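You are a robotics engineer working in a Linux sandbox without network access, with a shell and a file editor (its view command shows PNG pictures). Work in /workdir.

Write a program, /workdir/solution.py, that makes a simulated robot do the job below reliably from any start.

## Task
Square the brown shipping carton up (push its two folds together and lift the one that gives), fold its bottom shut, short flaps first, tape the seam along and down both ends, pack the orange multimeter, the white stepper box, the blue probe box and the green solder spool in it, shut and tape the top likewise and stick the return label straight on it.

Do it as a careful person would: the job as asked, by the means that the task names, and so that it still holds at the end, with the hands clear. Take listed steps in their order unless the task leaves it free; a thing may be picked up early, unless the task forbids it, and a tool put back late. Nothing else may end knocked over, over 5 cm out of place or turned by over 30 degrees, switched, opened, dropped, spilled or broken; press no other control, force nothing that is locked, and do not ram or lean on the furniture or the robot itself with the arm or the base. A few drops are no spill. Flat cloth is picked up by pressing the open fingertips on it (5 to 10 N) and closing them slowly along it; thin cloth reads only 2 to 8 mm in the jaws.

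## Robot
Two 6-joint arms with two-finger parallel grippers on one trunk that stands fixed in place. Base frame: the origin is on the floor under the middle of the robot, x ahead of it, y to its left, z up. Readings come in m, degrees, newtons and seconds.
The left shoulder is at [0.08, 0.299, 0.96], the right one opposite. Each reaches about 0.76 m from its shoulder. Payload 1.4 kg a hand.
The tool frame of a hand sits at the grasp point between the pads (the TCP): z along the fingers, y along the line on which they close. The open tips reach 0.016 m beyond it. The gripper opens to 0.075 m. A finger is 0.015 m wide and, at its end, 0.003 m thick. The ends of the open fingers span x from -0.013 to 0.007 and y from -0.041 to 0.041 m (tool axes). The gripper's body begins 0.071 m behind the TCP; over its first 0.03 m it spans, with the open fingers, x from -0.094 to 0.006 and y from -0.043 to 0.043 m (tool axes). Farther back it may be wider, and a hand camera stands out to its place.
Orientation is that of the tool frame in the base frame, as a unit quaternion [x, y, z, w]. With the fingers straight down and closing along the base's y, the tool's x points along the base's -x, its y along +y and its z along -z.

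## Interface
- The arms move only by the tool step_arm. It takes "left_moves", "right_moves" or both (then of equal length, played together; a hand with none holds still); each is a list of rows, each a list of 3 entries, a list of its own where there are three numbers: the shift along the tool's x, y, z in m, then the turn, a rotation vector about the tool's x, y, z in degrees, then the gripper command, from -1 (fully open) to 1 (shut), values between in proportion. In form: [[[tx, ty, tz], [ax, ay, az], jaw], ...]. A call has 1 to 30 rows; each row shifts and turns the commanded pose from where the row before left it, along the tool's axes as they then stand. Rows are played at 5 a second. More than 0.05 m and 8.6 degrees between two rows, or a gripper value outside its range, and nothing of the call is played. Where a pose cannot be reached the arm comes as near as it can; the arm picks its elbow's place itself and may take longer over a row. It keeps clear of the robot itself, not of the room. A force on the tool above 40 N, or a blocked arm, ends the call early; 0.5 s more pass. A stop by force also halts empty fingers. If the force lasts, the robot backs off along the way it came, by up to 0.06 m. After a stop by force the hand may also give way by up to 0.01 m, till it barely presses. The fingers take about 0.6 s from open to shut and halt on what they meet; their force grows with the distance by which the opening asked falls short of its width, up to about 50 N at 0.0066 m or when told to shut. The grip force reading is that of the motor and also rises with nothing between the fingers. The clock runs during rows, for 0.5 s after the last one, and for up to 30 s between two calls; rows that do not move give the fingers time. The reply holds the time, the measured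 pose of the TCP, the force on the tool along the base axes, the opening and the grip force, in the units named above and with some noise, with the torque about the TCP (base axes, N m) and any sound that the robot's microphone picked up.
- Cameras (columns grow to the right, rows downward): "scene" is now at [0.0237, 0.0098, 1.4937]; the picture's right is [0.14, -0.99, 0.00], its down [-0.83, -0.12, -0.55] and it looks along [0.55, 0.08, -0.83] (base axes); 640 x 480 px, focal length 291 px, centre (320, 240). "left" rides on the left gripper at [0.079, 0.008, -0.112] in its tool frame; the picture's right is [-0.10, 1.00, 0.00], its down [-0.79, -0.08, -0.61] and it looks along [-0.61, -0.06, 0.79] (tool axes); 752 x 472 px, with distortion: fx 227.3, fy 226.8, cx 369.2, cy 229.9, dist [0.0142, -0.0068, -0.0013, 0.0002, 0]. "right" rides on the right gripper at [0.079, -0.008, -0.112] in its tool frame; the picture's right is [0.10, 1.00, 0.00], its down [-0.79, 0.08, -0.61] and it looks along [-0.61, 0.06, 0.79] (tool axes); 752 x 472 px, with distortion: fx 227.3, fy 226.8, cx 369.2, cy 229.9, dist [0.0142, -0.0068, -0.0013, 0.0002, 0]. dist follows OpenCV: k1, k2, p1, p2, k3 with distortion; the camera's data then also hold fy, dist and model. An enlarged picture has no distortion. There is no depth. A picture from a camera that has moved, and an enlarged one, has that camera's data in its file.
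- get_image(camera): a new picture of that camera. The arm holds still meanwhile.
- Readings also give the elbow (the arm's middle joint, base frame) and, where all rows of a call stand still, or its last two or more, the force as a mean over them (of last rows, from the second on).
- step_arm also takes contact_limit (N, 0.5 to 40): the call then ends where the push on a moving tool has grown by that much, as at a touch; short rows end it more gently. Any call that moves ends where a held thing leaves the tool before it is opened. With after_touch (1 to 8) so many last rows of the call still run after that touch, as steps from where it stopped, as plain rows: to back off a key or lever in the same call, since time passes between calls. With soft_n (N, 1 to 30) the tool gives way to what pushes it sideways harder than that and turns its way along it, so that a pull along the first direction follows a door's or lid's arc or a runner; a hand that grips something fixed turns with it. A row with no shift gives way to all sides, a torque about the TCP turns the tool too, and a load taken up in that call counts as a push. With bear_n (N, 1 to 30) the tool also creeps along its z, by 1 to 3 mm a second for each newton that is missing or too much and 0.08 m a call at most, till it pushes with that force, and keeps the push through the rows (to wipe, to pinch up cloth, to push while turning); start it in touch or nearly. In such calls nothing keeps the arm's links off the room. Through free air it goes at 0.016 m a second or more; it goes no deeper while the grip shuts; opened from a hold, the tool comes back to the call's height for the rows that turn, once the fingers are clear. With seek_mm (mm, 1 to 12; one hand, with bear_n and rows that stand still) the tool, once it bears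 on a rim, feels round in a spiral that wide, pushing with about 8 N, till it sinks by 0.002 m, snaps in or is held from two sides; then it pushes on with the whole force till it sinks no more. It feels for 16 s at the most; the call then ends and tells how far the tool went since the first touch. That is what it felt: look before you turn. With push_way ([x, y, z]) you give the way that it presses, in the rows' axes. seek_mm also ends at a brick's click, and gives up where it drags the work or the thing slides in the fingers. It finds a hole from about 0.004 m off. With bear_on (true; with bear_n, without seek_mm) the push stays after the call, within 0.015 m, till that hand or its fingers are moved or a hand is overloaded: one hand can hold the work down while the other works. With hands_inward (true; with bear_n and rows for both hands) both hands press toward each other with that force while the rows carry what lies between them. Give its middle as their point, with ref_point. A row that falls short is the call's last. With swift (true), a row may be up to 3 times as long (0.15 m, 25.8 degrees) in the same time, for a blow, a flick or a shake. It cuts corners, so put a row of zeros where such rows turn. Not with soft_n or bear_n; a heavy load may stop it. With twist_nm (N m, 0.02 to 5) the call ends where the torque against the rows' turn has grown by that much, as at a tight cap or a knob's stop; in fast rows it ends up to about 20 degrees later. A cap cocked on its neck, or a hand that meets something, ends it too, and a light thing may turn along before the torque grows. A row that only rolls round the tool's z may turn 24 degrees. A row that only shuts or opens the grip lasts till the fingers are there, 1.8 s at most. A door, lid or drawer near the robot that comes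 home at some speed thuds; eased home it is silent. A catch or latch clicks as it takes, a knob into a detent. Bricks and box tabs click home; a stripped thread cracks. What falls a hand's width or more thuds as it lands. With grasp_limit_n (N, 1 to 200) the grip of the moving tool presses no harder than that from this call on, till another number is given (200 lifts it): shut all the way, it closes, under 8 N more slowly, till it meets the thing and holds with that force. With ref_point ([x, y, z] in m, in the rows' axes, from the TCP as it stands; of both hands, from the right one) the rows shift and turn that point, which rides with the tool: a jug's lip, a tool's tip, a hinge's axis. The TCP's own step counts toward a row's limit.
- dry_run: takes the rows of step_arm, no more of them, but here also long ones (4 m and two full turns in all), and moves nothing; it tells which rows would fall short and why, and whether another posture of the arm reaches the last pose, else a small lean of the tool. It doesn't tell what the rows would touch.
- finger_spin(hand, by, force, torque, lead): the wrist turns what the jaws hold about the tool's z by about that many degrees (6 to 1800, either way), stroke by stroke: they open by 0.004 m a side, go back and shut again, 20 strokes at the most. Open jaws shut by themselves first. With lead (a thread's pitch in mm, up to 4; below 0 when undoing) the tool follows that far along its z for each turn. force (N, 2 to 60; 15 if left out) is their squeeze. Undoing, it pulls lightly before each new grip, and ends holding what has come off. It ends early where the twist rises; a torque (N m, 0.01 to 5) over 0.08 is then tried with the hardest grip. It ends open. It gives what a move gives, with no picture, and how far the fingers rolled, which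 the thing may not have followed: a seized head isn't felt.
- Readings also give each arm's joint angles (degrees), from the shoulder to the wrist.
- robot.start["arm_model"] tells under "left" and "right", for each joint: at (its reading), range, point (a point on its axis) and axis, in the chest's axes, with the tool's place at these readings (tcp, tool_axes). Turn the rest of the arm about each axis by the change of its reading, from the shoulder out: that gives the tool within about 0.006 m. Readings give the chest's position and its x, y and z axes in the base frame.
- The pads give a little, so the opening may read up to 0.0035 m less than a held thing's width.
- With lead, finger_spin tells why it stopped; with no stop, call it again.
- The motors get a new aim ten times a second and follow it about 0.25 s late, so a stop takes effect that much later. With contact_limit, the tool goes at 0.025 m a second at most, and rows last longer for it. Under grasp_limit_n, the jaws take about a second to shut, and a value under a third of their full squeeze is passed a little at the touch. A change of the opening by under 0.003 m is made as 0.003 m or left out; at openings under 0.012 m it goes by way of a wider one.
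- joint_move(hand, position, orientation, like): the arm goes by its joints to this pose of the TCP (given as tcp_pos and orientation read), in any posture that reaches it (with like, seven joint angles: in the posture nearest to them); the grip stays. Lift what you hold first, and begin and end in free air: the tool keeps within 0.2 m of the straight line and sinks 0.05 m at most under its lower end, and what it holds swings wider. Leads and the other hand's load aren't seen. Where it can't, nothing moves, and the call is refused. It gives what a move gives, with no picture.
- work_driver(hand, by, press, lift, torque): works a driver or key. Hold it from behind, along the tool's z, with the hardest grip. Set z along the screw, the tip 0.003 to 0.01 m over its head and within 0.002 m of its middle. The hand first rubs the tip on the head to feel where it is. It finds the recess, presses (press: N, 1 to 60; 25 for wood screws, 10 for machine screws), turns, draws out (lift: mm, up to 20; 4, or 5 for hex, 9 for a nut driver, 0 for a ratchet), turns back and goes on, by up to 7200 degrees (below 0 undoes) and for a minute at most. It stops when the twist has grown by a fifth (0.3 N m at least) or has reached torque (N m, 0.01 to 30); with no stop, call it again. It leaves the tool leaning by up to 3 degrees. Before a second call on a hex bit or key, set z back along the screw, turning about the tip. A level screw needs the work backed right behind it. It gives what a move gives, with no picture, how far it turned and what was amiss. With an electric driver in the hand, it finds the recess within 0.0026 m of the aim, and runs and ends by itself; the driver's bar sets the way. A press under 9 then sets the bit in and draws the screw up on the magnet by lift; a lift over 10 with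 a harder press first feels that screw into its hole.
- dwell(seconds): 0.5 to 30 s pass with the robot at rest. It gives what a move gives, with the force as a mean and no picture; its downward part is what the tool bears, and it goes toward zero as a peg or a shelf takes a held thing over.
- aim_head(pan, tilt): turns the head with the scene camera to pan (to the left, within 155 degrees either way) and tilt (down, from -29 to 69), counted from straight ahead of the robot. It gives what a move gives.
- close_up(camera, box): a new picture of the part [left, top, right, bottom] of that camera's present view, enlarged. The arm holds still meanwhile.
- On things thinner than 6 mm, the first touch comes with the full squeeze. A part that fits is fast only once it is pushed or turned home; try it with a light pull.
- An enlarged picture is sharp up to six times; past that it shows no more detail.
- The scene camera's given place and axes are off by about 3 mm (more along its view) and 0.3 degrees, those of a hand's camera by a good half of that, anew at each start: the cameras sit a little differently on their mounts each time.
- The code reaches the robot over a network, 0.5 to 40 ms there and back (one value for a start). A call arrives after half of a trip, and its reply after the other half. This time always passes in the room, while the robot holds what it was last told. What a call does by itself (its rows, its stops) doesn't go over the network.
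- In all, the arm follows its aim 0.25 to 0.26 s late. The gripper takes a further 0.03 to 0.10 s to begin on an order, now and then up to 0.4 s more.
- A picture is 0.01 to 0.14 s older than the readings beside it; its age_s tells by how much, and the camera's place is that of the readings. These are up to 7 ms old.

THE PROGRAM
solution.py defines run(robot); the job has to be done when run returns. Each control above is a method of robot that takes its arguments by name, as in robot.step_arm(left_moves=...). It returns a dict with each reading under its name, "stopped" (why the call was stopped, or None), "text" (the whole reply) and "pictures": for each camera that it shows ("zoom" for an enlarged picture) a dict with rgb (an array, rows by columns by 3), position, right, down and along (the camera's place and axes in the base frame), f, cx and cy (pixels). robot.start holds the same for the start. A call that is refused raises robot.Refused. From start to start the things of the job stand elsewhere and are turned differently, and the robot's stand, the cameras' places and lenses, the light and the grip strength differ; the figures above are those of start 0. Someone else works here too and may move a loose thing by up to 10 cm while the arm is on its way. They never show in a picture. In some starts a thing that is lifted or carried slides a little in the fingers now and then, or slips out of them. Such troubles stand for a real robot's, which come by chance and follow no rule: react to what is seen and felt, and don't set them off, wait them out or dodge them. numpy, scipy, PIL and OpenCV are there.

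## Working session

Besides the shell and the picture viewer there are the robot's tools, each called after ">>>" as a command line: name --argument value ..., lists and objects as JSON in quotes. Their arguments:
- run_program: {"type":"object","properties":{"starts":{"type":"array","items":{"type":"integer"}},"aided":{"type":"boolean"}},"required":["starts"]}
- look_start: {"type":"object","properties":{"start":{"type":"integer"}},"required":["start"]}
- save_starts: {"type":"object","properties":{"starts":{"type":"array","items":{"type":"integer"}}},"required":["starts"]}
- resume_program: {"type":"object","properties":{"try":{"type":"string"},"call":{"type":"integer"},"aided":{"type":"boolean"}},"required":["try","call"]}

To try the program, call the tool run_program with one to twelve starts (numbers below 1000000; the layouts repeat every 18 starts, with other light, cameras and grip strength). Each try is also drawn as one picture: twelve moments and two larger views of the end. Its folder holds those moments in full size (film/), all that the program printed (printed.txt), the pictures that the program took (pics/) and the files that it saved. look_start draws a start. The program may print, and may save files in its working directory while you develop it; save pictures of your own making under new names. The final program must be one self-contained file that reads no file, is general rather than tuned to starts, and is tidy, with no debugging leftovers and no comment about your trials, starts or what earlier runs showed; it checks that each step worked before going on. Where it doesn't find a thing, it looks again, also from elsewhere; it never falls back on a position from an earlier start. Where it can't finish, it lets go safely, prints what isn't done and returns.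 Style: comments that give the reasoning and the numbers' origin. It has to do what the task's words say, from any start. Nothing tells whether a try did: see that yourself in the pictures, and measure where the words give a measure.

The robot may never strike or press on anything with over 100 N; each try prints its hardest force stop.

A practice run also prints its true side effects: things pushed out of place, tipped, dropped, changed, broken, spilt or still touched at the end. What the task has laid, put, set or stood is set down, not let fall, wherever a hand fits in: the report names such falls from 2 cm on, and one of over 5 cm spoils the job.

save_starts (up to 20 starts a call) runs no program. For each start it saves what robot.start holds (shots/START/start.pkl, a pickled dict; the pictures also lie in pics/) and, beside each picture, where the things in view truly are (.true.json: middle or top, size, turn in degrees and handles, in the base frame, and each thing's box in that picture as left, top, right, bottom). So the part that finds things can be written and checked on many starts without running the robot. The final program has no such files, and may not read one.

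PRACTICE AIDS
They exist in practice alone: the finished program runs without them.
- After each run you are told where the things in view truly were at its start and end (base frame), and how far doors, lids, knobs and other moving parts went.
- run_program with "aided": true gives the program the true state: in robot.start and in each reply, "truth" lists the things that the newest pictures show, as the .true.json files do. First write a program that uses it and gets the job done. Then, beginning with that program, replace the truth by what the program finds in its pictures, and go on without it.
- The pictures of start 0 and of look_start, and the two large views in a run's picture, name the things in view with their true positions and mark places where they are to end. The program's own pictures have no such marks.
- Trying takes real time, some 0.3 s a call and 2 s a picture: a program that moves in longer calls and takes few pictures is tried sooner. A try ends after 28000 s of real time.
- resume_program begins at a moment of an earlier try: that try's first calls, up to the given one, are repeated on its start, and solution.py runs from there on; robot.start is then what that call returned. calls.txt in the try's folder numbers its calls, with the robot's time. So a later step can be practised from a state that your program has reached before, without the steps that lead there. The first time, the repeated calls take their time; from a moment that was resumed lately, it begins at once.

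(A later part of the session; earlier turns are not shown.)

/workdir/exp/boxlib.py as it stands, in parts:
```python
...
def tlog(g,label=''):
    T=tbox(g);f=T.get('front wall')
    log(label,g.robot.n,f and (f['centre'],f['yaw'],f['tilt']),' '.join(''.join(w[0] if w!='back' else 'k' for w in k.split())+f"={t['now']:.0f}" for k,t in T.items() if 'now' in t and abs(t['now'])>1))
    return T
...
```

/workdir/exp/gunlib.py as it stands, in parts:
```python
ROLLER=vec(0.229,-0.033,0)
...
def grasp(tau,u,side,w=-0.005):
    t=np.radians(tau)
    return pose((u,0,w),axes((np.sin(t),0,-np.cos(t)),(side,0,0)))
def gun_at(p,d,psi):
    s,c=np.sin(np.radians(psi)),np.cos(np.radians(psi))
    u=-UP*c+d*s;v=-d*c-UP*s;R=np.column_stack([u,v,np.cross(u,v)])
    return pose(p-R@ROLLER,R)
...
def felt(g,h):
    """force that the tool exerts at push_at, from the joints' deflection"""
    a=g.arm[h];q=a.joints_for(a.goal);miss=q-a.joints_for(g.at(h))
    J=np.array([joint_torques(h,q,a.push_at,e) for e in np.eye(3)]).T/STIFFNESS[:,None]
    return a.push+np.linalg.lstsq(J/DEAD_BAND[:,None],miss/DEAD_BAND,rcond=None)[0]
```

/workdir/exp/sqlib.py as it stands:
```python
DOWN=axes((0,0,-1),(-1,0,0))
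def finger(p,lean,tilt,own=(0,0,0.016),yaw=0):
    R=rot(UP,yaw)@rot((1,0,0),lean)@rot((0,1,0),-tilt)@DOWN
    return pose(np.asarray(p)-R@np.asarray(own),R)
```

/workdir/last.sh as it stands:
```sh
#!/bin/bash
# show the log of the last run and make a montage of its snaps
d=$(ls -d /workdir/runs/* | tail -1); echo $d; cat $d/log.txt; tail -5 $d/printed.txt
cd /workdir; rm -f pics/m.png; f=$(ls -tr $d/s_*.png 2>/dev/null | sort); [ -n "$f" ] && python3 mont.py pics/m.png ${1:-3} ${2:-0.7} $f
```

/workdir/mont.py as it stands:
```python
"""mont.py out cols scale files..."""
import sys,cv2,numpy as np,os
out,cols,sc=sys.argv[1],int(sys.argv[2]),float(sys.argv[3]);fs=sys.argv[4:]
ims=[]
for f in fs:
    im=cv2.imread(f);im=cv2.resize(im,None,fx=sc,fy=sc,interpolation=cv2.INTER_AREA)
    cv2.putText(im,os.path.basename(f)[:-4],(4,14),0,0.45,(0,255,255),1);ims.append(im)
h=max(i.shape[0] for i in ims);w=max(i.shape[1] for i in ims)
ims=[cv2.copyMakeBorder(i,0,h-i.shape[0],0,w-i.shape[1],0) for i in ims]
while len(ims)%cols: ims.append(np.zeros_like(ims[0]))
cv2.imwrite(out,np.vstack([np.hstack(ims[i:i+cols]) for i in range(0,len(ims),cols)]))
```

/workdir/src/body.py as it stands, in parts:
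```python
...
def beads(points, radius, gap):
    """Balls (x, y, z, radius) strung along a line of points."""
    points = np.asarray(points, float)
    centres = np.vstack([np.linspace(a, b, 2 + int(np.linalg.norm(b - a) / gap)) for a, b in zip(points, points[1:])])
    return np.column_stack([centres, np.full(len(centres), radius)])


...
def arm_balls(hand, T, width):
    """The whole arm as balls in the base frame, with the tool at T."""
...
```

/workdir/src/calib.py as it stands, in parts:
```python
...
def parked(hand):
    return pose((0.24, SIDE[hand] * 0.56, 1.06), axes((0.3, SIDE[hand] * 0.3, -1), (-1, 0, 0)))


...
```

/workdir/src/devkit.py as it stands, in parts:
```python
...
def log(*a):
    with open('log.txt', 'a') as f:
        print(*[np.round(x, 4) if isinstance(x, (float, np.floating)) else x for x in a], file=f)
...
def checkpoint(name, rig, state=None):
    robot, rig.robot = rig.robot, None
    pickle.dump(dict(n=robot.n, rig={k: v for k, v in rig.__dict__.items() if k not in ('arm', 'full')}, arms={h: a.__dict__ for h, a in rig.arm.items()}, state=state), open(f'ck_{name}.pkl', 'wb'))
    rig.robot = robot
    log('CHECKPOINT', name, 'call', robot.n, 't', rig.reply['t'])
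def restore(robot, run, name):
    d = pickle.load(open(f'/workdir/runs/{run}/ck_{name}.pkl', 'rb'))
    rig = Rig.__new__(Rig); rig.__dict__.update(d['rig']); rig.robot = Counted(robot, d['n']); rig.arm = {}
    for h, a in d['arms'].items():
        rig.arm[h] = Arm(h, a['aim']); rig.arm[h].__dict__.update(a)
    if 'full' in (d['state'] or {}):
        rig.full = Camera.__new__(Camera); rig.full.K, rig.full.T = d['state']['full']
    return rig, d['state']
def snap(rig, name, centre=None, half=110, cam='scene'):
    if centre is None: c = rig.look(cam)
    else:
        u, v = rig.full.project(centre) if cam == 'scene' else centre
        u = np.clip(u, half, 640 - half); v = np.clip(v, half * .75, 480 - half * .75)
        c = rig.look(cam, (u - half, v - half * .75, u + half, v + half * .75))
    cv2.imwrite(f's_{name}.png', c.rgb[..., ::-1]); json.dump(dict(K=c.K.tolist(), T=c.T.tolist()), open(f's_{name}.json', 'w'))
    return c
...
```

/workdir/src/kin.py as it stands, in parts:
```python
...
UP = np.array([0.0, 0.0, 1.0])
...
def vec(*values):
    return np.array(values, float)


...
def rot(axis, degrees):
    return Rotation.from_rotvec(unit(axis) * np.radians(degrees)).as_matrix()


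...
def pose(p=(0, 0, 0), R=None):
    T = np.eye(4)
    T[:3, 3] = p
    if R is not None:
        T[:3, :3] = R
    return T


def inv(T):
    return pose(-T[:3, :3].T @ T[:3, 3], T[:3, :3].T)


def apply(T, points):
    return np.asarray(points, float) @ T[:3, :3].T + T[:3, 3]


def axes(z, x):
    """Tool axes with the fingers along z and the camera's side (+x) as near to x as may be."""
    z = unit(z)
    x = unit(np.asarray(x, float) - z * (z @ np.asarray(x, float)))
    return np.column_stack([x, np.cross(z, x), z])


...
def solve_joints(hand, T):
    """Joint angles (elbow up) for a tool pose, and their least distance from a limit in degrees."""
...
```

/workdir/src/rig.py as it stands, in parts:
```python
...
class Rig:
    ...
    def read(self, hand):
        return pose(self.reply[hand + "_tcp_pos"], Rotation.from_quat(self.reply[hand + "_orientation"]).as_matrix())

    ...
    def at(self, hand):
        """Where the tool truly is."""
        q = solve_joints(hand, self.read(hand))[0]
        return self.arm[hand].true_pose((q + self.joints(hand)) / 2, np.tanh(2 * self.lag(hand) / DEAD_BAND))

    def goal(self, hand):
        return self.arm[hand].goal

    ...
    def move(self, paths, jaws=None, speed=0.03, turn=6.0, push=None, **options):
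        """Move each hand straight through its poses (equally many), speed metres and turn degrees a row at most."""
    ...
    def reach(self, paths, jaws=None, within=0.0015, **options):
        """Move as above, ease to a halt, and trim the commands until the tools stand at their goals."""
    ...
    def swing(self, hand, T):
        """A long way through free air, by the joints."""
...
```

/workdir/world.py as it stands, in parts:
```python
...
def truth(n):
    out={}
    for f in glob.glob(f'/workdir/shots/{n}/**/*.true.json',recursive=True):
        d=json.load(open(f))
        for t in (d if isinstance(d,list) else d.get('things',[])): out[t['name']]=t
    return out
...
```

```bash
cd /workdir && cat > exp/e25.py <<'E'
def run(robot):
    g,st=restore(robot,'042_start0','held');W=st['W']
    B=grasp(15,0.04,1);a=g.arm['right'];a.push_at=apply(inv(B),ROLLER);d=W[:3,1];top=0.169;R=0.012
    T=lambda y,z,psi:gun_at(apply(W,(0,y,z)),d,psi)@B
    def rep(n,pic=True,half=50):
        r=apply(inv(W)@g.at('right')@inv(B),ROLLER);log(n,f'[{g.robot.n}] roller',r,'miss',((r-apply(inv(W)@g.goal('right')@inv(B),ROLLER))*1000).round(),'felt',(W[:3,:3].T@felt(g,'right')).round(1))
        if pic: snap(g,n,apply(W,r+vec(0,-0.01,0)),half)
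    F=lambda y,z:{'right':d*y+UP*z}
    y0=-0.1115-R;p=5
    g.move({'right':T(y0-0.03,top-0.03,p)},speed=0.01)
    g.reach({'right':T(y0-0.008,top-0.04,p)});rep('00',False)
    g.move({'right':[T(y0,top-0.04,p)]*4},speed=0.004,push=F(4,0));rep('01')
    g.move({'right':[T(y0,top-0.02,p)]*2},speed=0.005);rep('02',False)
    g.move({'right':[T(y0,top-0.008,p)]*2},speed=0.005);rep('03',False)
    g.move({'right':[T(y0,top-0.008,p)]*2},speed=0.005,push=F(0,0));rep('04',False)
    g.move({'right':[T(y0,top+R+0.003,p)]*2},speed=0.005);rep('05',False)
    g.move({'right':[T(y0+0.022,top+R+0.002,p)]*2},speed=0.005);rep('06',False)
    g.move({'right':[T(y0+0.022,top+R-0.002,p)]*3},speed=0.005,push=F(0,-4));rep('07')
    g.move({'right':[T(-0.04,top+R-0.002,p)]*2},speed=0.005);rep('08',half=70);tlog(g)
    L=g.goal('left');g.move({'left':[pose((0,0,0.003))@L]*2},push={'left':vec(0,0,0)});g.move({'left':pose(0.03*d+0.03*UP)@L});tlog(g)
    g.swing('left',parked('left'))
    g.move({'right':[T(0.10,top+R-0.002,-10)]*2},speed=0.008);rep('13',half=90);tlog(g)
    checkpoint('end',g,st)
E
python3 build.py kin rig calib devkit exp/sqlib.py exp/boxlib.py exp/gunlib.py exp/e25.py; cat t3.py world.py lay.py
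```

```text
from world import *
ROLLER=vec(0.229,-0.033,0)
def grasp(tau,u):  # tool pose in gun frame
    t=np.radians(tau)
    return pose((u,0,-0.003),axes((np.sin(t),0,-np.cos(t)),(-1,0,-1)))
def gun_at(p,d,psi):
    s,c=np.sin(np.radians(psi)),np.cos(np.radians(psi))
    u=-UP*c+d*s;v=-d*c-UP*s;R=np.column_stack([u,v,np.cross(u,v)])
    return pose(p-R@ROLLER,R)
def stroke(c,d,top,p0,p1):
    return [(c-0.125*d+(top-0.045)*UP,p0),(c-0.125*d+top*UP,p0),(c-0.1*d+(top+.012)*UP,min(p0,25)),(c+(top+.012)*UP,0),(c+0.11*d+(top+.012)*UP,p1*0.7),(c+0.125*d+(top-0.045)*UP,p1),(c+0.125*d+(top-0.07)*UP,-20)]
if __name__=='__main__':
  for p0,p1 in ((45,-50),(35,-30)):
    res=[]
    for tau in (0,15,30,45,55):
      g=grasp(tau,0.02)
      for az in range(0,360,15):
        d=rot(UP,az)@vec(1,0,0);best=(-999,)
        for x in (0.35,0.4,0.45,0.5):
          for y in (-0.1,-0.05,0,0.05,0.1):
            m=min(solve_joints('right',gun_at(p,d,psi)@g)[1] for top in (0.838,0.91) for p,psi in stroke(vec(x,y,0),d,top,p0,p1))
            best=max(best,(round(m),tau,az,x,y))
        res.append(best)
    print(p0,p1,sorted(res)[::-1][:14])
from dev import *
from body import *
def truth(n):
    out={}
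    for f in glob.glob(f'/workdir/shots/{n}/**/*.true.json',recursive=True):
        d=json.load(open(f))
        for t in (d if isinstance(d,list) else d.get('things',[])): out[t['name']]=t
    return out
def blocks(n):
    t=truth(n);B=[]
    for k in ('orange multimeter','white stepper box','blue probe box','green solder spool','label feeder','return label'):
        if k in t: B.append(Block(k,pose(t[k]['centre'],rot(UP,t[k]['yaw'])),t[k]['size']))
    if 'blue tape gun' in t:
        g=t['blue tape gun'];R=rot(UP,g['yaw']);G=pose(vec(*g['centre'])+R@vec(-0.0794,-0.0124,0),R)
        B+=[Block('handle',G,(0.125,0.022,0.028)),Block('roll',G@pose((0.123,0.027,0)),(0.108,0.108,0.054),0.054),Block('roller',G@pose((0.21,-0.02,0)),(0.07,0.05,0.056))]
    return B
def report(hand,T,B,w=0.0):
    b=arm_balls(hand,T,w);d=sorted((round(1000*k.distance(b).min()),k.name) for k in B)
    return f'm{solve_joints(hand,T)[1]:.0f} q{solve_joints(hand,T)[0].round(0)} {d[:2]} low{(b[:,2]-b[:,3]).min():.3f}'
from world import *
ims=[]
for n in range(18):
    c=load(f'shots/{n}/pics/000_scene')
    res=0.0034
    im=ortho(c,0.05,0.85,-0.6,0.7,0.745,res)
    im=np.ascontiguousarray(im)
    px=lambda p:(int((0.7-p[1])/res),int((0.85-p[0])/res))
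    for b in blocks(n):
        P=apply(b.T,np.array([(1,1,0),(1,-1,0),(-1,-1,0),(-1,1,0)])*b.half)
        cv2.polylines(im,[np.array([px(p) for p in P])],True,(255,0,255),1)
    t=truth(n).get('brown shipping carton',dict(centre=(0,0,0),yaw=0));T=pose(t['centre'],rot(UP,t['yaw']+90))
    P=apply(T,[(-.122,.11,0),(.122,.11,0),(.122,-.26,0),(-.122,-.26,0)])
    cv2.polylines(im,[np.array([px(p) for p in P])],True,(0,255,0),1)
    for s in (1,-1): cv2.circle(im,px((0.06,0.3*s)),4,(255,0,0),-1)
    cv2.putText(im,str(n),(5,20),0,0.7,(255,255,0),2)
    ims.append(im)
ims+=[0*im]*2
save('pics/m.png',np.vstack([np.hstack(ims[i:i+4]) for i in range(0,20,4)]))
```

>>> resume_program --try "042_start0" --call 375 --aided true

```text
start 0: the program ran to its end; ended at 392 s after 21 calls; force stops 0; side effects: pc gun is still touched; picture: runs/047_start0/film.png
truly, at the start (base frame, m): brown shipping carton middle [0.487, 0.125, 0.742], turned -90.0 degrees; orange multimeter middle [0.372, 0.333, 0.755], turned 164.0 degrees; brown shipping carton inside top [0.447, 0.125, 0.818], turned -90.0 degrees; white stepper box middle [0.362, 0.445, 0.759], turned -40.0 degrees; blue probe box middle [0.495, 0.316, 0.752], turned -167.0 degrees; green solder spool middle [0.492, -0.36, 0.754], turned -75.0 degrees; return label middle [0.597, 0.36, 0.815], turned -90.0 degrees; brown shipping carton back bottom flap middle [0.403, -0.025, 0.751], turned to 0.0 degrees (shut 90.0, open 0.0); brown shipping carton left bottom flap middle [0.407, 0.16, 0.748], turned to 0.0 degrees (shut 90.0, open 0.0); brown shipping carton front bottom flap middle [0.403, 0.125, 0.742], turned to 0.0 degrees (shut 90.0, open 0.0); brown shipping carton back wall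 middle [0.487, -0.025, 0.751], turned to 178.0 degrees (shut 90.0, open 0.0); brown shipping carton left wall middle [0.487, 0.16, 0.748], turned to 2.0 degrees (shut 90.0, open 0.0); brown shipping carton left top flap middle [0.567, 0.16, 0.748], turned to 0.0 degrees (shut 90.0, open 0.0); brown shipping carton back top flap middle [0.571, -0.025, 0.751], turned to 0.0 degrees (shut 90.0, open 0.0); white sleeve middle [0.399, 0.586, 0.762], turned 90.0 degrees; label feeder middle [0.623, 0.36, 0.777], turned -90.0 degrees
truly, at the end (base frame, m): brown shipping carton middle [0.397, -0.001, 0.861], turned -68.0 degrees; orange multimeter middle [0.372, 0.333, 0.755], turned 164.0 degrees; white stepper box middle [0.362, 0.445, 0.759], turned -40.0 degrees; blue probe box middle [0.495, 0.316, 0.752], turned -167.0 degrees; return label middle [0.597, 0.36, 0.815], turned -90.0 degrees; blue tape gun middle [0.434, 0.093, 1.069], turned -62.0 degrees; brown shipping carton left bottom flap middle [0.44, 0.093, 0.9], turned to 95.1 degrees (shut 90.0, open 0.0); brown shipping carton front bottom flap middle [0.433, 0.013, 0.907], turned to 90.5 degrees (shut 90.0, open 0.0); brown shipping carton back bottom flap middle [0.506, 0.038, 0.907], turned to 90.0 degrees (shut 90.0, open 0.0); brown shipping carton left wall middle [0.427, 0.129, 0.861], turned to 87.9 degrees (shut 90.0, open 0.0); brown shipping carton back wall middle [0.541, 0.052, 0.861], turned to 92.1 degrees (shut 90.0, open 0.0); brown shipping carton left top flap middle [0.427, 0.129, 0.782], turned to -0.0 degrees (shut 90.0, open 0.0); white sleeve middle [0.399, 0.586, 0.762], turned 90.0 degrees; white sleeve middle [0.399, 0.612, 0.762], turned 90.0 degrees; brown shipping carton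 front top flap middle [0.398, -0.001, 0.778], turned to 1.1 degrees (shut 90.0, open 0.0); white sleeve middle [0.399, 0.638, 0.762], turned 90.0 degrees
truly, parts that move: brown shipping carton back bottom flap turns from 90 (shut) to 0 (open) degrees: 0 at the start, 0 to 90.1 on the way, 90 at the end; brown shipping carton left bottom flap turns from 90 (shut) to 0 (open) degrees: 0 at the start, 0 to 95.1 on the way, 95.1 at the end; brown shipping carton front bottom flap turns from 90 (shut) to 0 (open) degrees: 0 at the start, 0 to 90.5 on the way, 90.5 at the end; brown shipping carton back wall turns from 90 (shut) to 0 (open) degrees: 178 at the start, 92.1 to 178 on the way, 92.1 at the end; brown shipping carton left wall turns from 90 (shut) to 0 (open) degrees: 2 at the start, 2 to 87.9 on the way, 87.9 at the end; brown shipping carton left top flap turns from 90 (shut) to 0 (open) degrees: 0 at the start, 0 to 0 on the way, -0 at the end; brown shipping carton back top flap turns from 90 (shut) to 0 (open) degrees: 0 at the start, 0 to 0.3 on the way, 0.3 at the end; brown shipping carton right bottom flap turns from 90 (shut) to 0 (open) degrees: 96.8 at the start, 96.8 to 96.8 on the way, 96.8 at the end
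```

```bash
cd /workdir && ./last.sh 2 0.8
```

```text
/workdir/runs/047_start0
00 [377] roller [-0.0007 -0.1305  0.1295] miss [-1.  1.  1.] felt [ 1.1  0.1 -1.1]
01 [378] roller [-0.0004 -0.1235  0.1284] miss [-0.  0. -1.] felt [-0.3  3.9  0.5]
  NOTE call 380 heard: rip
02 [380] roller [-0.0036 -0.1231  0.142 ] miss [-4.  0. -7.] felt [-1.8  3.4  2.2]
  NOTE call 381 heard: rip
03 [381] roller [-0.0052 -0.1229  0.1534] miss [-5.  1. -8.] felt [-1.8  3.4  2.3]
04 [382] roller [-0.0045 -0.126   0.154 ] miss [-4. -2. -7.] felt [-1.6 -0.3  2.1]
05 [383] roller [-0.0003 -0.1258  0.1808] miss [-0. -2. -3.] felt [-1.1 -0.2  1.3]
06 [384] roller [ 0.0001 -0.0998  0.1834] miss [0. 2. 0.] felt [-0.2 -0.2  0.3]
  NOTE call 385 heard: rip
07 [385] roller [ 0.0002 -0.0993  0.1788] miss [ 0.  2. -0.] felt [-0.8 -0.4 -3. ]
  NOTE call 387 heard: rip, rip
08 [387] roller [ 0.0021 -0.0438  0.1789] miss [ 2. -4. -0.] felt [-0.3  0.2 -3.9]
 389 ([0.397, -0.001, 0.861], -68.0, 90) lbf=95 lw=88 kbf=90 fbf=90 kw=92 rbf=97 ftf=1
 392 ([0.397, -0.001, 0.861], -68.0, 90) lbf=95 lw=88 kbf=90 fbf=90 kw=92 rbf=97
  NOTE call 394 heard: rip, rip, rip, rip
13 [394] roller [0.0004 0.0987 0.1798] miss [ 0. -1.  1.] felt [ 0.1  0.1 -4.3]
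 396 ([0.397, -0.001, 0.861], -68.0, 90) lbf=95 lw=88 kbf=90 fbf=90 kw=92 ftf=1
CHECKPOINT end call 396 t 392.1
```

View /workdir/pics/m.png

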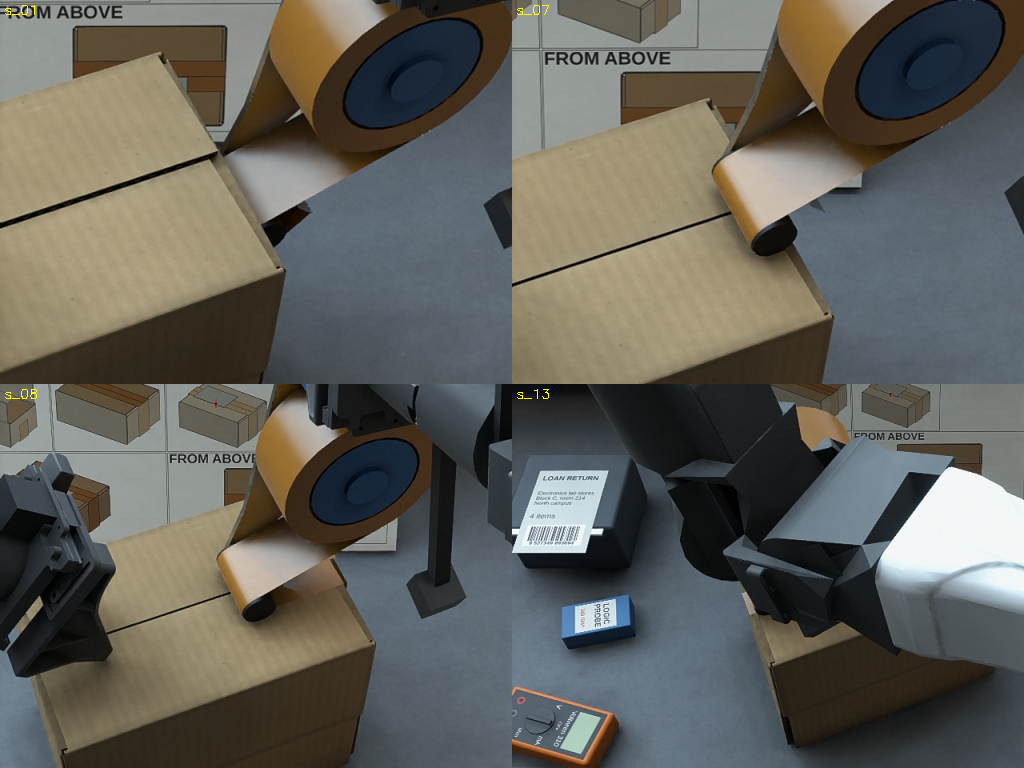

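```bash
cd /workdir && cat > t7.py <<'E'
from world import *
exec(open('exp/gunlib.py').read())
def stroke(c,d,top,p0,p1):
    return [(c-0.135*d+(top-0.045)*UP,p0),(c-0.125*d+(top+0.015)*UP,p0),(c+(top+.012)*UP,min(p0,0)),(c+0.125*d+(top+.015)*UP,p1*0.6),(c+0.125*d+(top-0.045)*UP,p1),(c+0.15*d+(top-0.045)*UP,p1)]
if __name__=='__main__':
  for az in range(75,200,15):
    d=rot(UP,az)@vec(1,0,0);ex=0.1135*abs(d[0])+0.0785*abs(d[1])
    for side in (1,-1):
      res=[]
      for tau in (-30,-15,0,15,30,45):
        for u in (0.04,):
          g=grasp(tau,u if side>0 else 0.02,side)
          for x in np.arange(0.39,0.54,0.035):
            for y in (-0.1,-0.05,0,0.05,0.1):
              m=max(min(solve_joints('right',gun_at(p,d,psi)@g)[1] for top in (0.838,0.91) for p,psi in stroke(vec(x,y,0),d,top,p0,-47)) for p0 in (0,20))
              res.append((round(m),tau,round(float(x),2),y))
      print(az,side,sorted(res)[::-1][:6])
E
time python3 t7.py
```

```text
75 1 [(1, 0, 0.39, -0.1), (-9, 0, 0.43, -0.1), (-21, -15, 0.5, -0.1), (-27, -15, 0.46, -0.1), (-31, 0, 0.46, -0.1), (-35, -15, 0.43, -0.1)]
75 -1 [(-46, -30, 0.53, -0.05), (-48, -15, 0.46, -0.05), (-48, -30, 0.53, -0.1), (-49, -15, 0.53, -0.1), (-49, -15, 0.5, -0.05), (-50, -15, 0.53, -0.05)]
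90 1 [(23, 0, 0.5, -0.1), (17, 0, 0.46, -0.1), (14, 0, 0.53, -0.1), (13, 0, 0.43, -0.05), (10, 0, 0.43, -0.1), (7, 0, 0.39, -0.05)]
90 -1 [(-44, -30, 0.46, 0.05), (-47, -30, 0.5, -0.1), (-48, -15, 0.46, 0), (-48, -15, 0.43, -0.05), (-48, -15, 0.39, 0.05), (-49, -15, 0.5, 0)]
105 1 [(30, 15, 0.53, -0.1), (28, 0, 0.53, -0.05), (28, 0, 0.53, -0.1), (27, 15, 0.5, -0.1), (25, 0, 0.5, -0.05), (25, 0, 0.5, -0.1)]
105 -1 [(-47, -30, 0.43, 0), (-48, -15, 0.39, 0.1), (-48, -30, 0.5, 0.05), (-48, -30, 0.46, 0.05), (-49, 45, 0.39, -0.1), (-50, -15, 0.43, 0.1)]
120 1 [(42, 15, 0.53, -0.1), (39, 15, 0.53, -0.05), (38, 15, 0.5, -0.1), (36, 15, 0.5, -0.05), (34, 15, 0.5, 0), (34, 0, 0.53, 0)]
120 -1 [(-51, -30, 0.39, 0.1), (-53, 45, 0.39, 0), (-53, -30, 0.43, 0.1), (-53, -30, 0.39, 0.05), (-54, 45, 0.46, -0.1), (-54, 30, 0.53, -0.1)]
135 1 [(45, 15, 0.5, 0), (42, 15, 0.5, -0.05), (42, 15, 0.46, 0), (42, 15, 0.46, -0.05), (41, 15, 0.5, 0.05), (41, 15, 0.46, 0.05)]
135 -1 [(-42, 30, 0.53, -0.1), (-43, 30, 0.5, -0.1), (-45, 30, 0.46, -0.1), (-45, -30, 0.53, -0.1), (-45, -30, 0.5, -0.1), (-46, -30, 0.46, -0.1)]
150 1 [(44, 15, 0.39, 0.1), (42, 15, 0.39, 0.05), (41, 15, 0.43, 0.05), (37, 15, 0.43, 0.1), (37, 15, 0.43, 0), (37, 15, 0.39, 0)]
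150 -1 [(-30, 30, 0.5, -0.1), (-33, 30, 0.46, -0.1), (-34, 30, 0.53, -0.05), (-34, 30, 0.5, -0.05), (-35, 30, 0.53, -0.1), (-37, 30, 0.46, -0.05)]
165 1 [(28, 15, 0.39, 0.05), (23, 15, 0.39, 0.1), (17, 15, 0.43, 0), (17, 15, 0.39, 0), (13, 0, 0.46, 0.1), (12, 15, 0.43, 0.05)]
165 -1 [(-22, 30, 0.43, -0.1), (-25, 15, 0.5, -0.1), (-26, 15, 0.46, -0.1), (-26, 15, 0.43, -0.1), (-27, 30, 0.43, -0.05), (-27, 15, 0.39, -0.1)]
180 1 [(3, 0, 0.39, 0.1), (-1, 0, 0.43, 0.05), (-2, 0, 0.39, 0.05), (-5, 0, 0.43, 0), (-8, 0, 0.39, 0), (-9, 0, 0.46, -0.05)]
180 -1 [(-17, 15, 0.39, -0.05), (-24, 15, 0.43, 0), (-27, 15, 0.39, 0), (-28, 15, 0.43, -0.05), (-33, 15, 0.43, 0.05), (-35, 15, 0.39, 0.05)]
195 1 [(-15, 0, 0.39, 0), (-19, 0, 0.39, 0.05), (-32, 0, 0.43, 0), (-39, 0, 0.39, 0.1), (-46, -15, 0.39, 0.1), (-48, 0, 0.43, 0.05)]
195 -1 [(-61, -15, 0.39, 0.1), (-62, 0, 0.46, 0.05), (-62, 0, 0.46, 0), (-62, 0, 0.43, 0.1), (-62, 0, 0.43, 0.05), (-62, 0, 0.43, 0)]
real	0m7.978s
user	0m7.731s
sys	0m0.051s
```

```bash
cd /workdir && cat > t8.py <<'E'
from t7 import *
from scipy.spatial.distance import cdist
def gun_balls(G):
    b=np.vstack([beads([(-0.055,0,0),(0.07,0,0)],0.018,0.015),beads([(0.229,-0.033,-0.02),(0.229,-0.033,0.02)],0.014,0.012),beads([(0.08,0,-0.028),(0.22,-0.03,-0.028)],0.012,0.015),
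      [(0.123+0.03*np.cos(a),0.027+0.03*np.sin(a),w,0.024) for a in np.arange(0,6.28,0.6) for w in (-0.008,0.008)]])
    b[:,:3]=apply(G,b[:,:3]);return b
def gap(a,b): return (cdist(a[:,:3],b[:,:3])-a[:,3:]-b[:,3]).min()
B=grasp(15,0.04,1)
def right_balls(W,top,steps):
    d=W[:3,1];out=[]
    for y,z,psi in steps:
        G=gun_at(apply(W,(0,y,top+z)),d,psi);out+=[gun_balls(G),arm_balls('right',G@B,0.022)[::2]]
    return np.vstack(out)
FIRST=[(-0.135,-0.045,5),(-0.125,0.012,5),(-0.08,0.012,5),(-0.04,0.012,5)]
SECOND=[(0.1,0.012,-25),(0.125,0.012,-35),(0.125,-0.02,-47),(0.125,-0.045,-47),(0.15,-0.045,-47)]
if __name__=='__main__':
 for yaw in (30,45,60):
  for c in ((0.46,0.03),(0.44,-0.03)):
    W=pose((*c,0.738),rot(UP,yaw))
    tops=(0.169,0.099)
    R1=[right_balls(W,t,FIRST) for t in tops];R2=[right_balls(W,t,SECOND) for t in tops]
    res=[]
    for lean in (30,40,50,60):
        Ts=[W@pose(vec(0,0.06,t)-0.016*z,axes(z,(0,-1,0.3))) for t in tops for z in [vec(0,-np.sin(np.radians(lean)),-np.cos(np.radians(lean)))]]
        Us=[W@pose(vec(0,0.06,t)-0.016*z,axes(z,(0,1,-0.3))) for t in tops for z in [vec(0,-np.sin(np.radians(lean)),-np.cos(np.radians(lean)))]]
        for n,S in (('camfwd',Ts),('camback',Us)):
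            res.append((n,lean,round(min(solve_joints('left',T)[1] for T in S)),round(1000*min(gap(arm_balls('left',T,0.05),r) for T,r in zip(S,R1)))))
    print(yaw,c,'H1',res)
    res=[]
    for y in (-0.06,0,0.06):
      for laz in range(-30,100,15):
        for lean in (20,35,50,65):
          z=-(rot(UP,laz)@vec(np.sin(np.radians(lean)),0,np.cos(np.radians(lean))))
          for roll in range(0,360,45):
            Rt=axes(z,-UP)@rot(UP,roll)
            S=[W@pose(vec(0.058,y,t)-0.016*z,Rt) for t in tops]
            m=min(solve_joints('left',T)[1] for T in S)
            if m<10: continue
            bs=[arm_balls('left',T,0.0) for T in S]
            low=min((b[:,2]-b[:,3]).min()-0.738-t for b,t in zip(bs,tops))
            if low<-0.008: continue
            res.append((round(1000*min(gap(b,r) for b,r in zip(bs,R2))),round(m),y,laz,lean,roll))
    print('    H2',sorted(res)[::-1][:8])
E
time python3 t8.py
```

```text
30 (0.46, 0.03) H1 [('camfwd', 30, -25, 82), ('camback', 30, 50, 69), ('camfwd', 40, -26, 83), ('camback', 40, 57, 80), ('camfwd', 50, -29, 83), ('camback', 50, 47, 81), ('camfwd', 60, -33, 84), ('camback', 60, 38, 82)]
    H2 [(-40, 28, 0.06, 75, 65, 45), (-41, 38, 0.06, 90, 65, 45), (-46, 55, 0.06, 90, 50, 0), (-46, 47, 0, 90, 50, 45), (-49, 50, 0.06, 90, 50, 270), (-50, 28, 0.06, 90, 35, 225), (-50, 28, 0.06, 75, 65, 270), (-50, 21, 0.06, 75, 35, 45)]
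30 (0.44, -0.03) H1 [('camfwd', 30, -36, 82), ('camback', 30, 52, 69), ('camfwd', 40, -37, 83), ('camback', 40, 59, 80), ('camfwd', 50, -39, 83), ('camback', 50, 48, 81), ('camfwd', 60, -43, 84), ('camback', 60, 38, 82)]
    H2 [(-19, 25, 0.06, 60, 65, 270), (-21, 41, 0.06, 60, 50, 315), (-22, 15, 0.06, 60, 65, 45), (-25, 56, 0.06, 90, 50, 270), (-25, 40, 0.06, 60, 50, 270), (-25, 34, 0.06, 60, 35, 225), (-28, 42, 0.06, 60, 50, 0), (-29, 43, 0.06, 75, 35, 315)]
45 (0.46, 0.03) H1 [('camfwd', 30, -46, 82), ('camback', 30, 55, 69), ('camfwd', 40, -47, 83), ('camback', 40, 51, 80), ('camfwd', 50, -48, 83), ('camback', 50, 40, 81), ('camfwd', 60, -51, 84), ('camback', 60, 30, 82)]
    H2 [(-1, 44, 0.06, 60, 50, 315), (-4, 28, 0.06, 60, 65, 270), (-7, 39, 0.06, 45, 50, 0), (-8, 20, 0.06, 45, 35, 180), (-11, 52, 0.06, 75, 50, 315), (-11, 41, 0.06, 60, 35, 315), (-12, 52, 0.06, 75, 35, 315), (-12, 45, 0.06, 60, 50, 0)]
45 (0.44, -0.03) H1 [('camfwd', 30, -56, 82), ('camback', 30, 55, 69), ('camfwd', 40, -57, 83), ('camback', 40, 55, 80), ('camfwd', 50, -57, 83), ('camback', 50, 43, 81), ('camfwd', 60, -58, 84), ('camback', 60, 34, 82)]
    H2 [(18, 48, 0.06, 60, 50, 315), (12, 41, 0.06, 45, 50, 315), (12, 25, 0.06, 45, 65, 270), (11, 47, 0.06, 60, 35, 315), (8, 40, 0.06, 45, 50, 270), (6, 42, 0.06, 45, 50, 0), (3, 50, 0, 60, 50, 315), (1, 52, 0, 60, 50, 0)]
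60 (0.46, 0.03) H1 [('camfwd', 30, -56, 82), ('camback', 30, 56, 69), ('camfwd', 40, -57, 83), ('camback', 40, 50, 80), ('camfwd', 50, -57, 83), ('camback', 50, 38, 81), ('camfwd', 60, -58, 84), ('camback', 60, 29, 82)]
    H2 [(34, 28, 0.06, 45, 65, 270), (33, 23, 0.06, 30, 65, 270), (30, 44, 0.06, 45, 50, 315), (28, 24, 0, 30, 65, 270), (27, 55, 0, 60, 50, 315), (27, 38, 0.06, 30, 50, 270), (27, 31, 0, 45, 65, 270), (25, 12, 0.06, 15, 50, 270)]
60 (0.44, -0.03) H1 [('camfwd', 30, -47, 82), ('camback', 30, 54, 69), ('camfwd', 40, -47, 83), ('camback', 40, 56, 80), ('camfwd', 50, -49, 83), ('camback', 50, 45, 81), ('camfwd', 60, -51, 84), ('camback', 60, 35, 82)]
    H2 [(72, 27, 0, 30, 65, 270), (71, 13, 0, 15, 65, 270), (69, 27, -0.06, 30, 65, 270), (61, 42, 0, 30, 50, 315), (61, 14, 0, 15, 50, 315), (59, 11, -0.06, 30, 50, 315), (58, 41, 0, 30, 50, 270), (55, 40, -0.06, 45, 50, 315)]
real	0m8.170s
user	0m6.718s
sys	0m1.472s
```

```bash
cd /workdir && cat dev.py && python3 lay.py && python3 - <<'E'
from world import *
for n in range(18):
    t=truth(n)
    print(n,*[f"{k.split()[-1][:5]}({t[k]['centre'][0]:.2f},{t[k]['centre'][1]:.2f},{t[k]['yaw']:.0f})" for k in ('brown shipping carton','orange multimeter','white stepper box','blue probe box','green solder spool','label feeder','blue tape gun') if k in t])
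E
```

```text
import sys,json,pickle,glob,os
sys.path.insert(0,'/workdir/src')
from kin import *
from rig import *
np.set_printoptions(precision=4,suppress=True,linewidth=170)
def load(f):
    f=f[:-4] if f.endswith('.png') else f
    d=json.load(open(f+'.json'));d['rgb']=cv2.imread(f+'.png')[...,::-1]
    return Camera(d)
def ortho(c,x0,x1,y0,y1,z,res):
    xs=np.arange(x1,x0,-res);ys=np.arange(y1,y0,-res)
    P=np.stack([*np.meshgrid(xs,ys,indexing='ij'),np.full((len(xs),len(ys)),z)],-1)
    uv=c.project(P).astype(np.float32)
    return cv2.remap(c.rgb,uv[...,0],uv[...,1],cv2.INTER_CUBIC)
def save(f,rgb): cv2.imwrite(f,np.ascontiguousarray(rgb[...,::-1]))
def grid(im,x1,y1,res,step=0.02):
    im=im.copy()
    for x in np.arange(np.floor(x1/step)*step,x1-im.shape[0]*res,-step):
        r=int(round((x1-x)/res));cv2.line(im,(0,r),(im.shape[1],r),(255,255,0),1);cv2.putText(im,f'{x:.2f}',(0,r-2),0,0.35,(255,255,255),1)
    for y in np.arange(np.floor(y1/step)*step,y1-im.shape[1]*res,-step):
        r=int(round((y1-y)/res));cv2.line(im,(r,0),(r,im.shape[0]),(255,255,0),1);cv2.putText(im,f'{y:.2f}',(r+1,10),0,0.35,(255,255,255),1)
    return im
def snap(f):
    f=f[:-4] if f.endswith('.png') else f
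    d=json.load(open(f+'.json'));c=Camera.__new__(Camera);c.K=np.array(d['K']);c.T=np.array(d['T']);c.rgb=np.ascontiguousarray(cv2.imread(f+'.png')[...,::-1]);return c
def up(c,s):
    c2=Camera.__new__(Camera);c2.T=c.T;c2.K=c.K.copy();c2.K[:2]*=s;c2.K[:2,2]+=(s-1)/2;c2.rgb=cv2.resize(c.rgb,None,fx=s,fy=s,interpolation=cv2.INTER_CUBIC);return c2
def poly(c,P,col=(255,0,0),closed=True):
    cv2.polylines(c.rgb,[(c.project(P)*16).astype(np.int32)],closed,col,1,cv2.LINE_AA,4)
def dot(c,P,col=(0,255,0)):
    for p in np.reshape(P,(-1,3)): cv2.circle(c.rgb,tuple((c.project(p)*16).astype(int)),32,col,-1,cv2.LINE_AA,4)
0 carto(0.49,0.12,-90) multi(0.37,0.33,164) box(0.36,0.45,-40) box(0.49,0.32,-167) spool(0.49,-0.36,-75) feede(0.62,0.36,-90)
1 carto(0.40,0.02,-80) multi(0.35,0.22,94) box(0.35,0.37,26) box(0.48,0.38,-136) spool(0.49,-0.50,-4) feede(0.52,0.26,-101)
2 carto(0.49,0.12,-90) multi(0.40,0.39,-80) box(0.44,0.48,-81) box(0.52,0.33,-179) spool(0.49,-0.36,-75)
3 carto(0.49,-0.01,-68) multi(0.46,0.20,-74) box(0.57,0.23,-19) box(0.50,0.36,-65) spool(0.50,-0.49,175)
4 carto(0.47,0.13,-78) multi(0.41,0.39,167) box(0.38,0.51,-147) box(0.53,0.44,-86) spool(0.37,-0.35,-171) gun(0.51,-0.20,5)
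5 carto(0.34,0.01,-86) multi(0.47,0.23,-163) box(0.35,0.25,-44) box(0.37,0.36,50) spool(0.41,-0.46,-84)
6 multi(0.47,0.27,180) box(0.34,0.41,-2) box(0.33,0.31,-10) spool(0.53,-0.45,135) feede(0.62,0.31,-90) gun(0.51,-0.31,10)
7 carto(0.44,0.07,-90) multi(0.38,0.24,78) box(0.37,0.46,54) box(0.34,0.37,60) spool(0.45,-0.45,-12) feede(0.57,0.31,-90)
8 carto(0.40,0.10,-91) multi(0.43,0.44,166) box(0.34,0.40,-118) box(0.32,0.29,146) spool(0.39,-0.40,-159) feede(0.57,0.37,-109)
9 carto(0.47,0.13,-87) multi(0.48,0.32,-129) box(0.38,0.46,117) box(0.48,0.45,-137) spool(0.48,-0.40,-18) feede(0.63,0.39,-100)
10 carto(0.52,0.06,-89) multi(0.53,0.26,-66) box(0.45,0.36,-94) box(0.55,0.42,-175) spool(0.47,-0.46,-151)
11 carto(0.39,0.03,-87) multi(0.41,0.26,5) box(0.31,0.35,26) box(0.49,0.39,-7) spool(0.53,-0.42,-54) gun(0.47,-0.30,3)
12 multi(0.39,0.24,106) box(0.38,0.42,-37) box(0.52,0.28,102) spool(0.55,-0.43,-4)
13 multi(0.51,0.40,-106) box(0.39,0.54,62) box(0.54,0.48,95) spool(0.54,-0.31,-75) feede(0.67,0.41,-90)
14 carto(0.49,-0.03,-80) multi(0.54,0.32,102) box(0.42,0.20,138) box(0.53,0.18,104) spool(0.52,-0.55,-2)
15 carto(0.46,0.08,-77) multi(0.46,0.37,133) box(0.57,0.40,-24) box(0.46,0.48,-74) spool(0.45,-0.36,-99)
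16 carto(0.43,0.04,-75) multi(0.43,0.27,-3) box(0.44,0.41,-50) box(0.52,0.39,3) spool(0.55,-0.41,-83)
17 carto(0.37,0.18,-87) multi(0.34,0.41,-92) box(0.41,0.51,-20) box(0.32,0.50,161) spool(0.49,-0.33,20)
```

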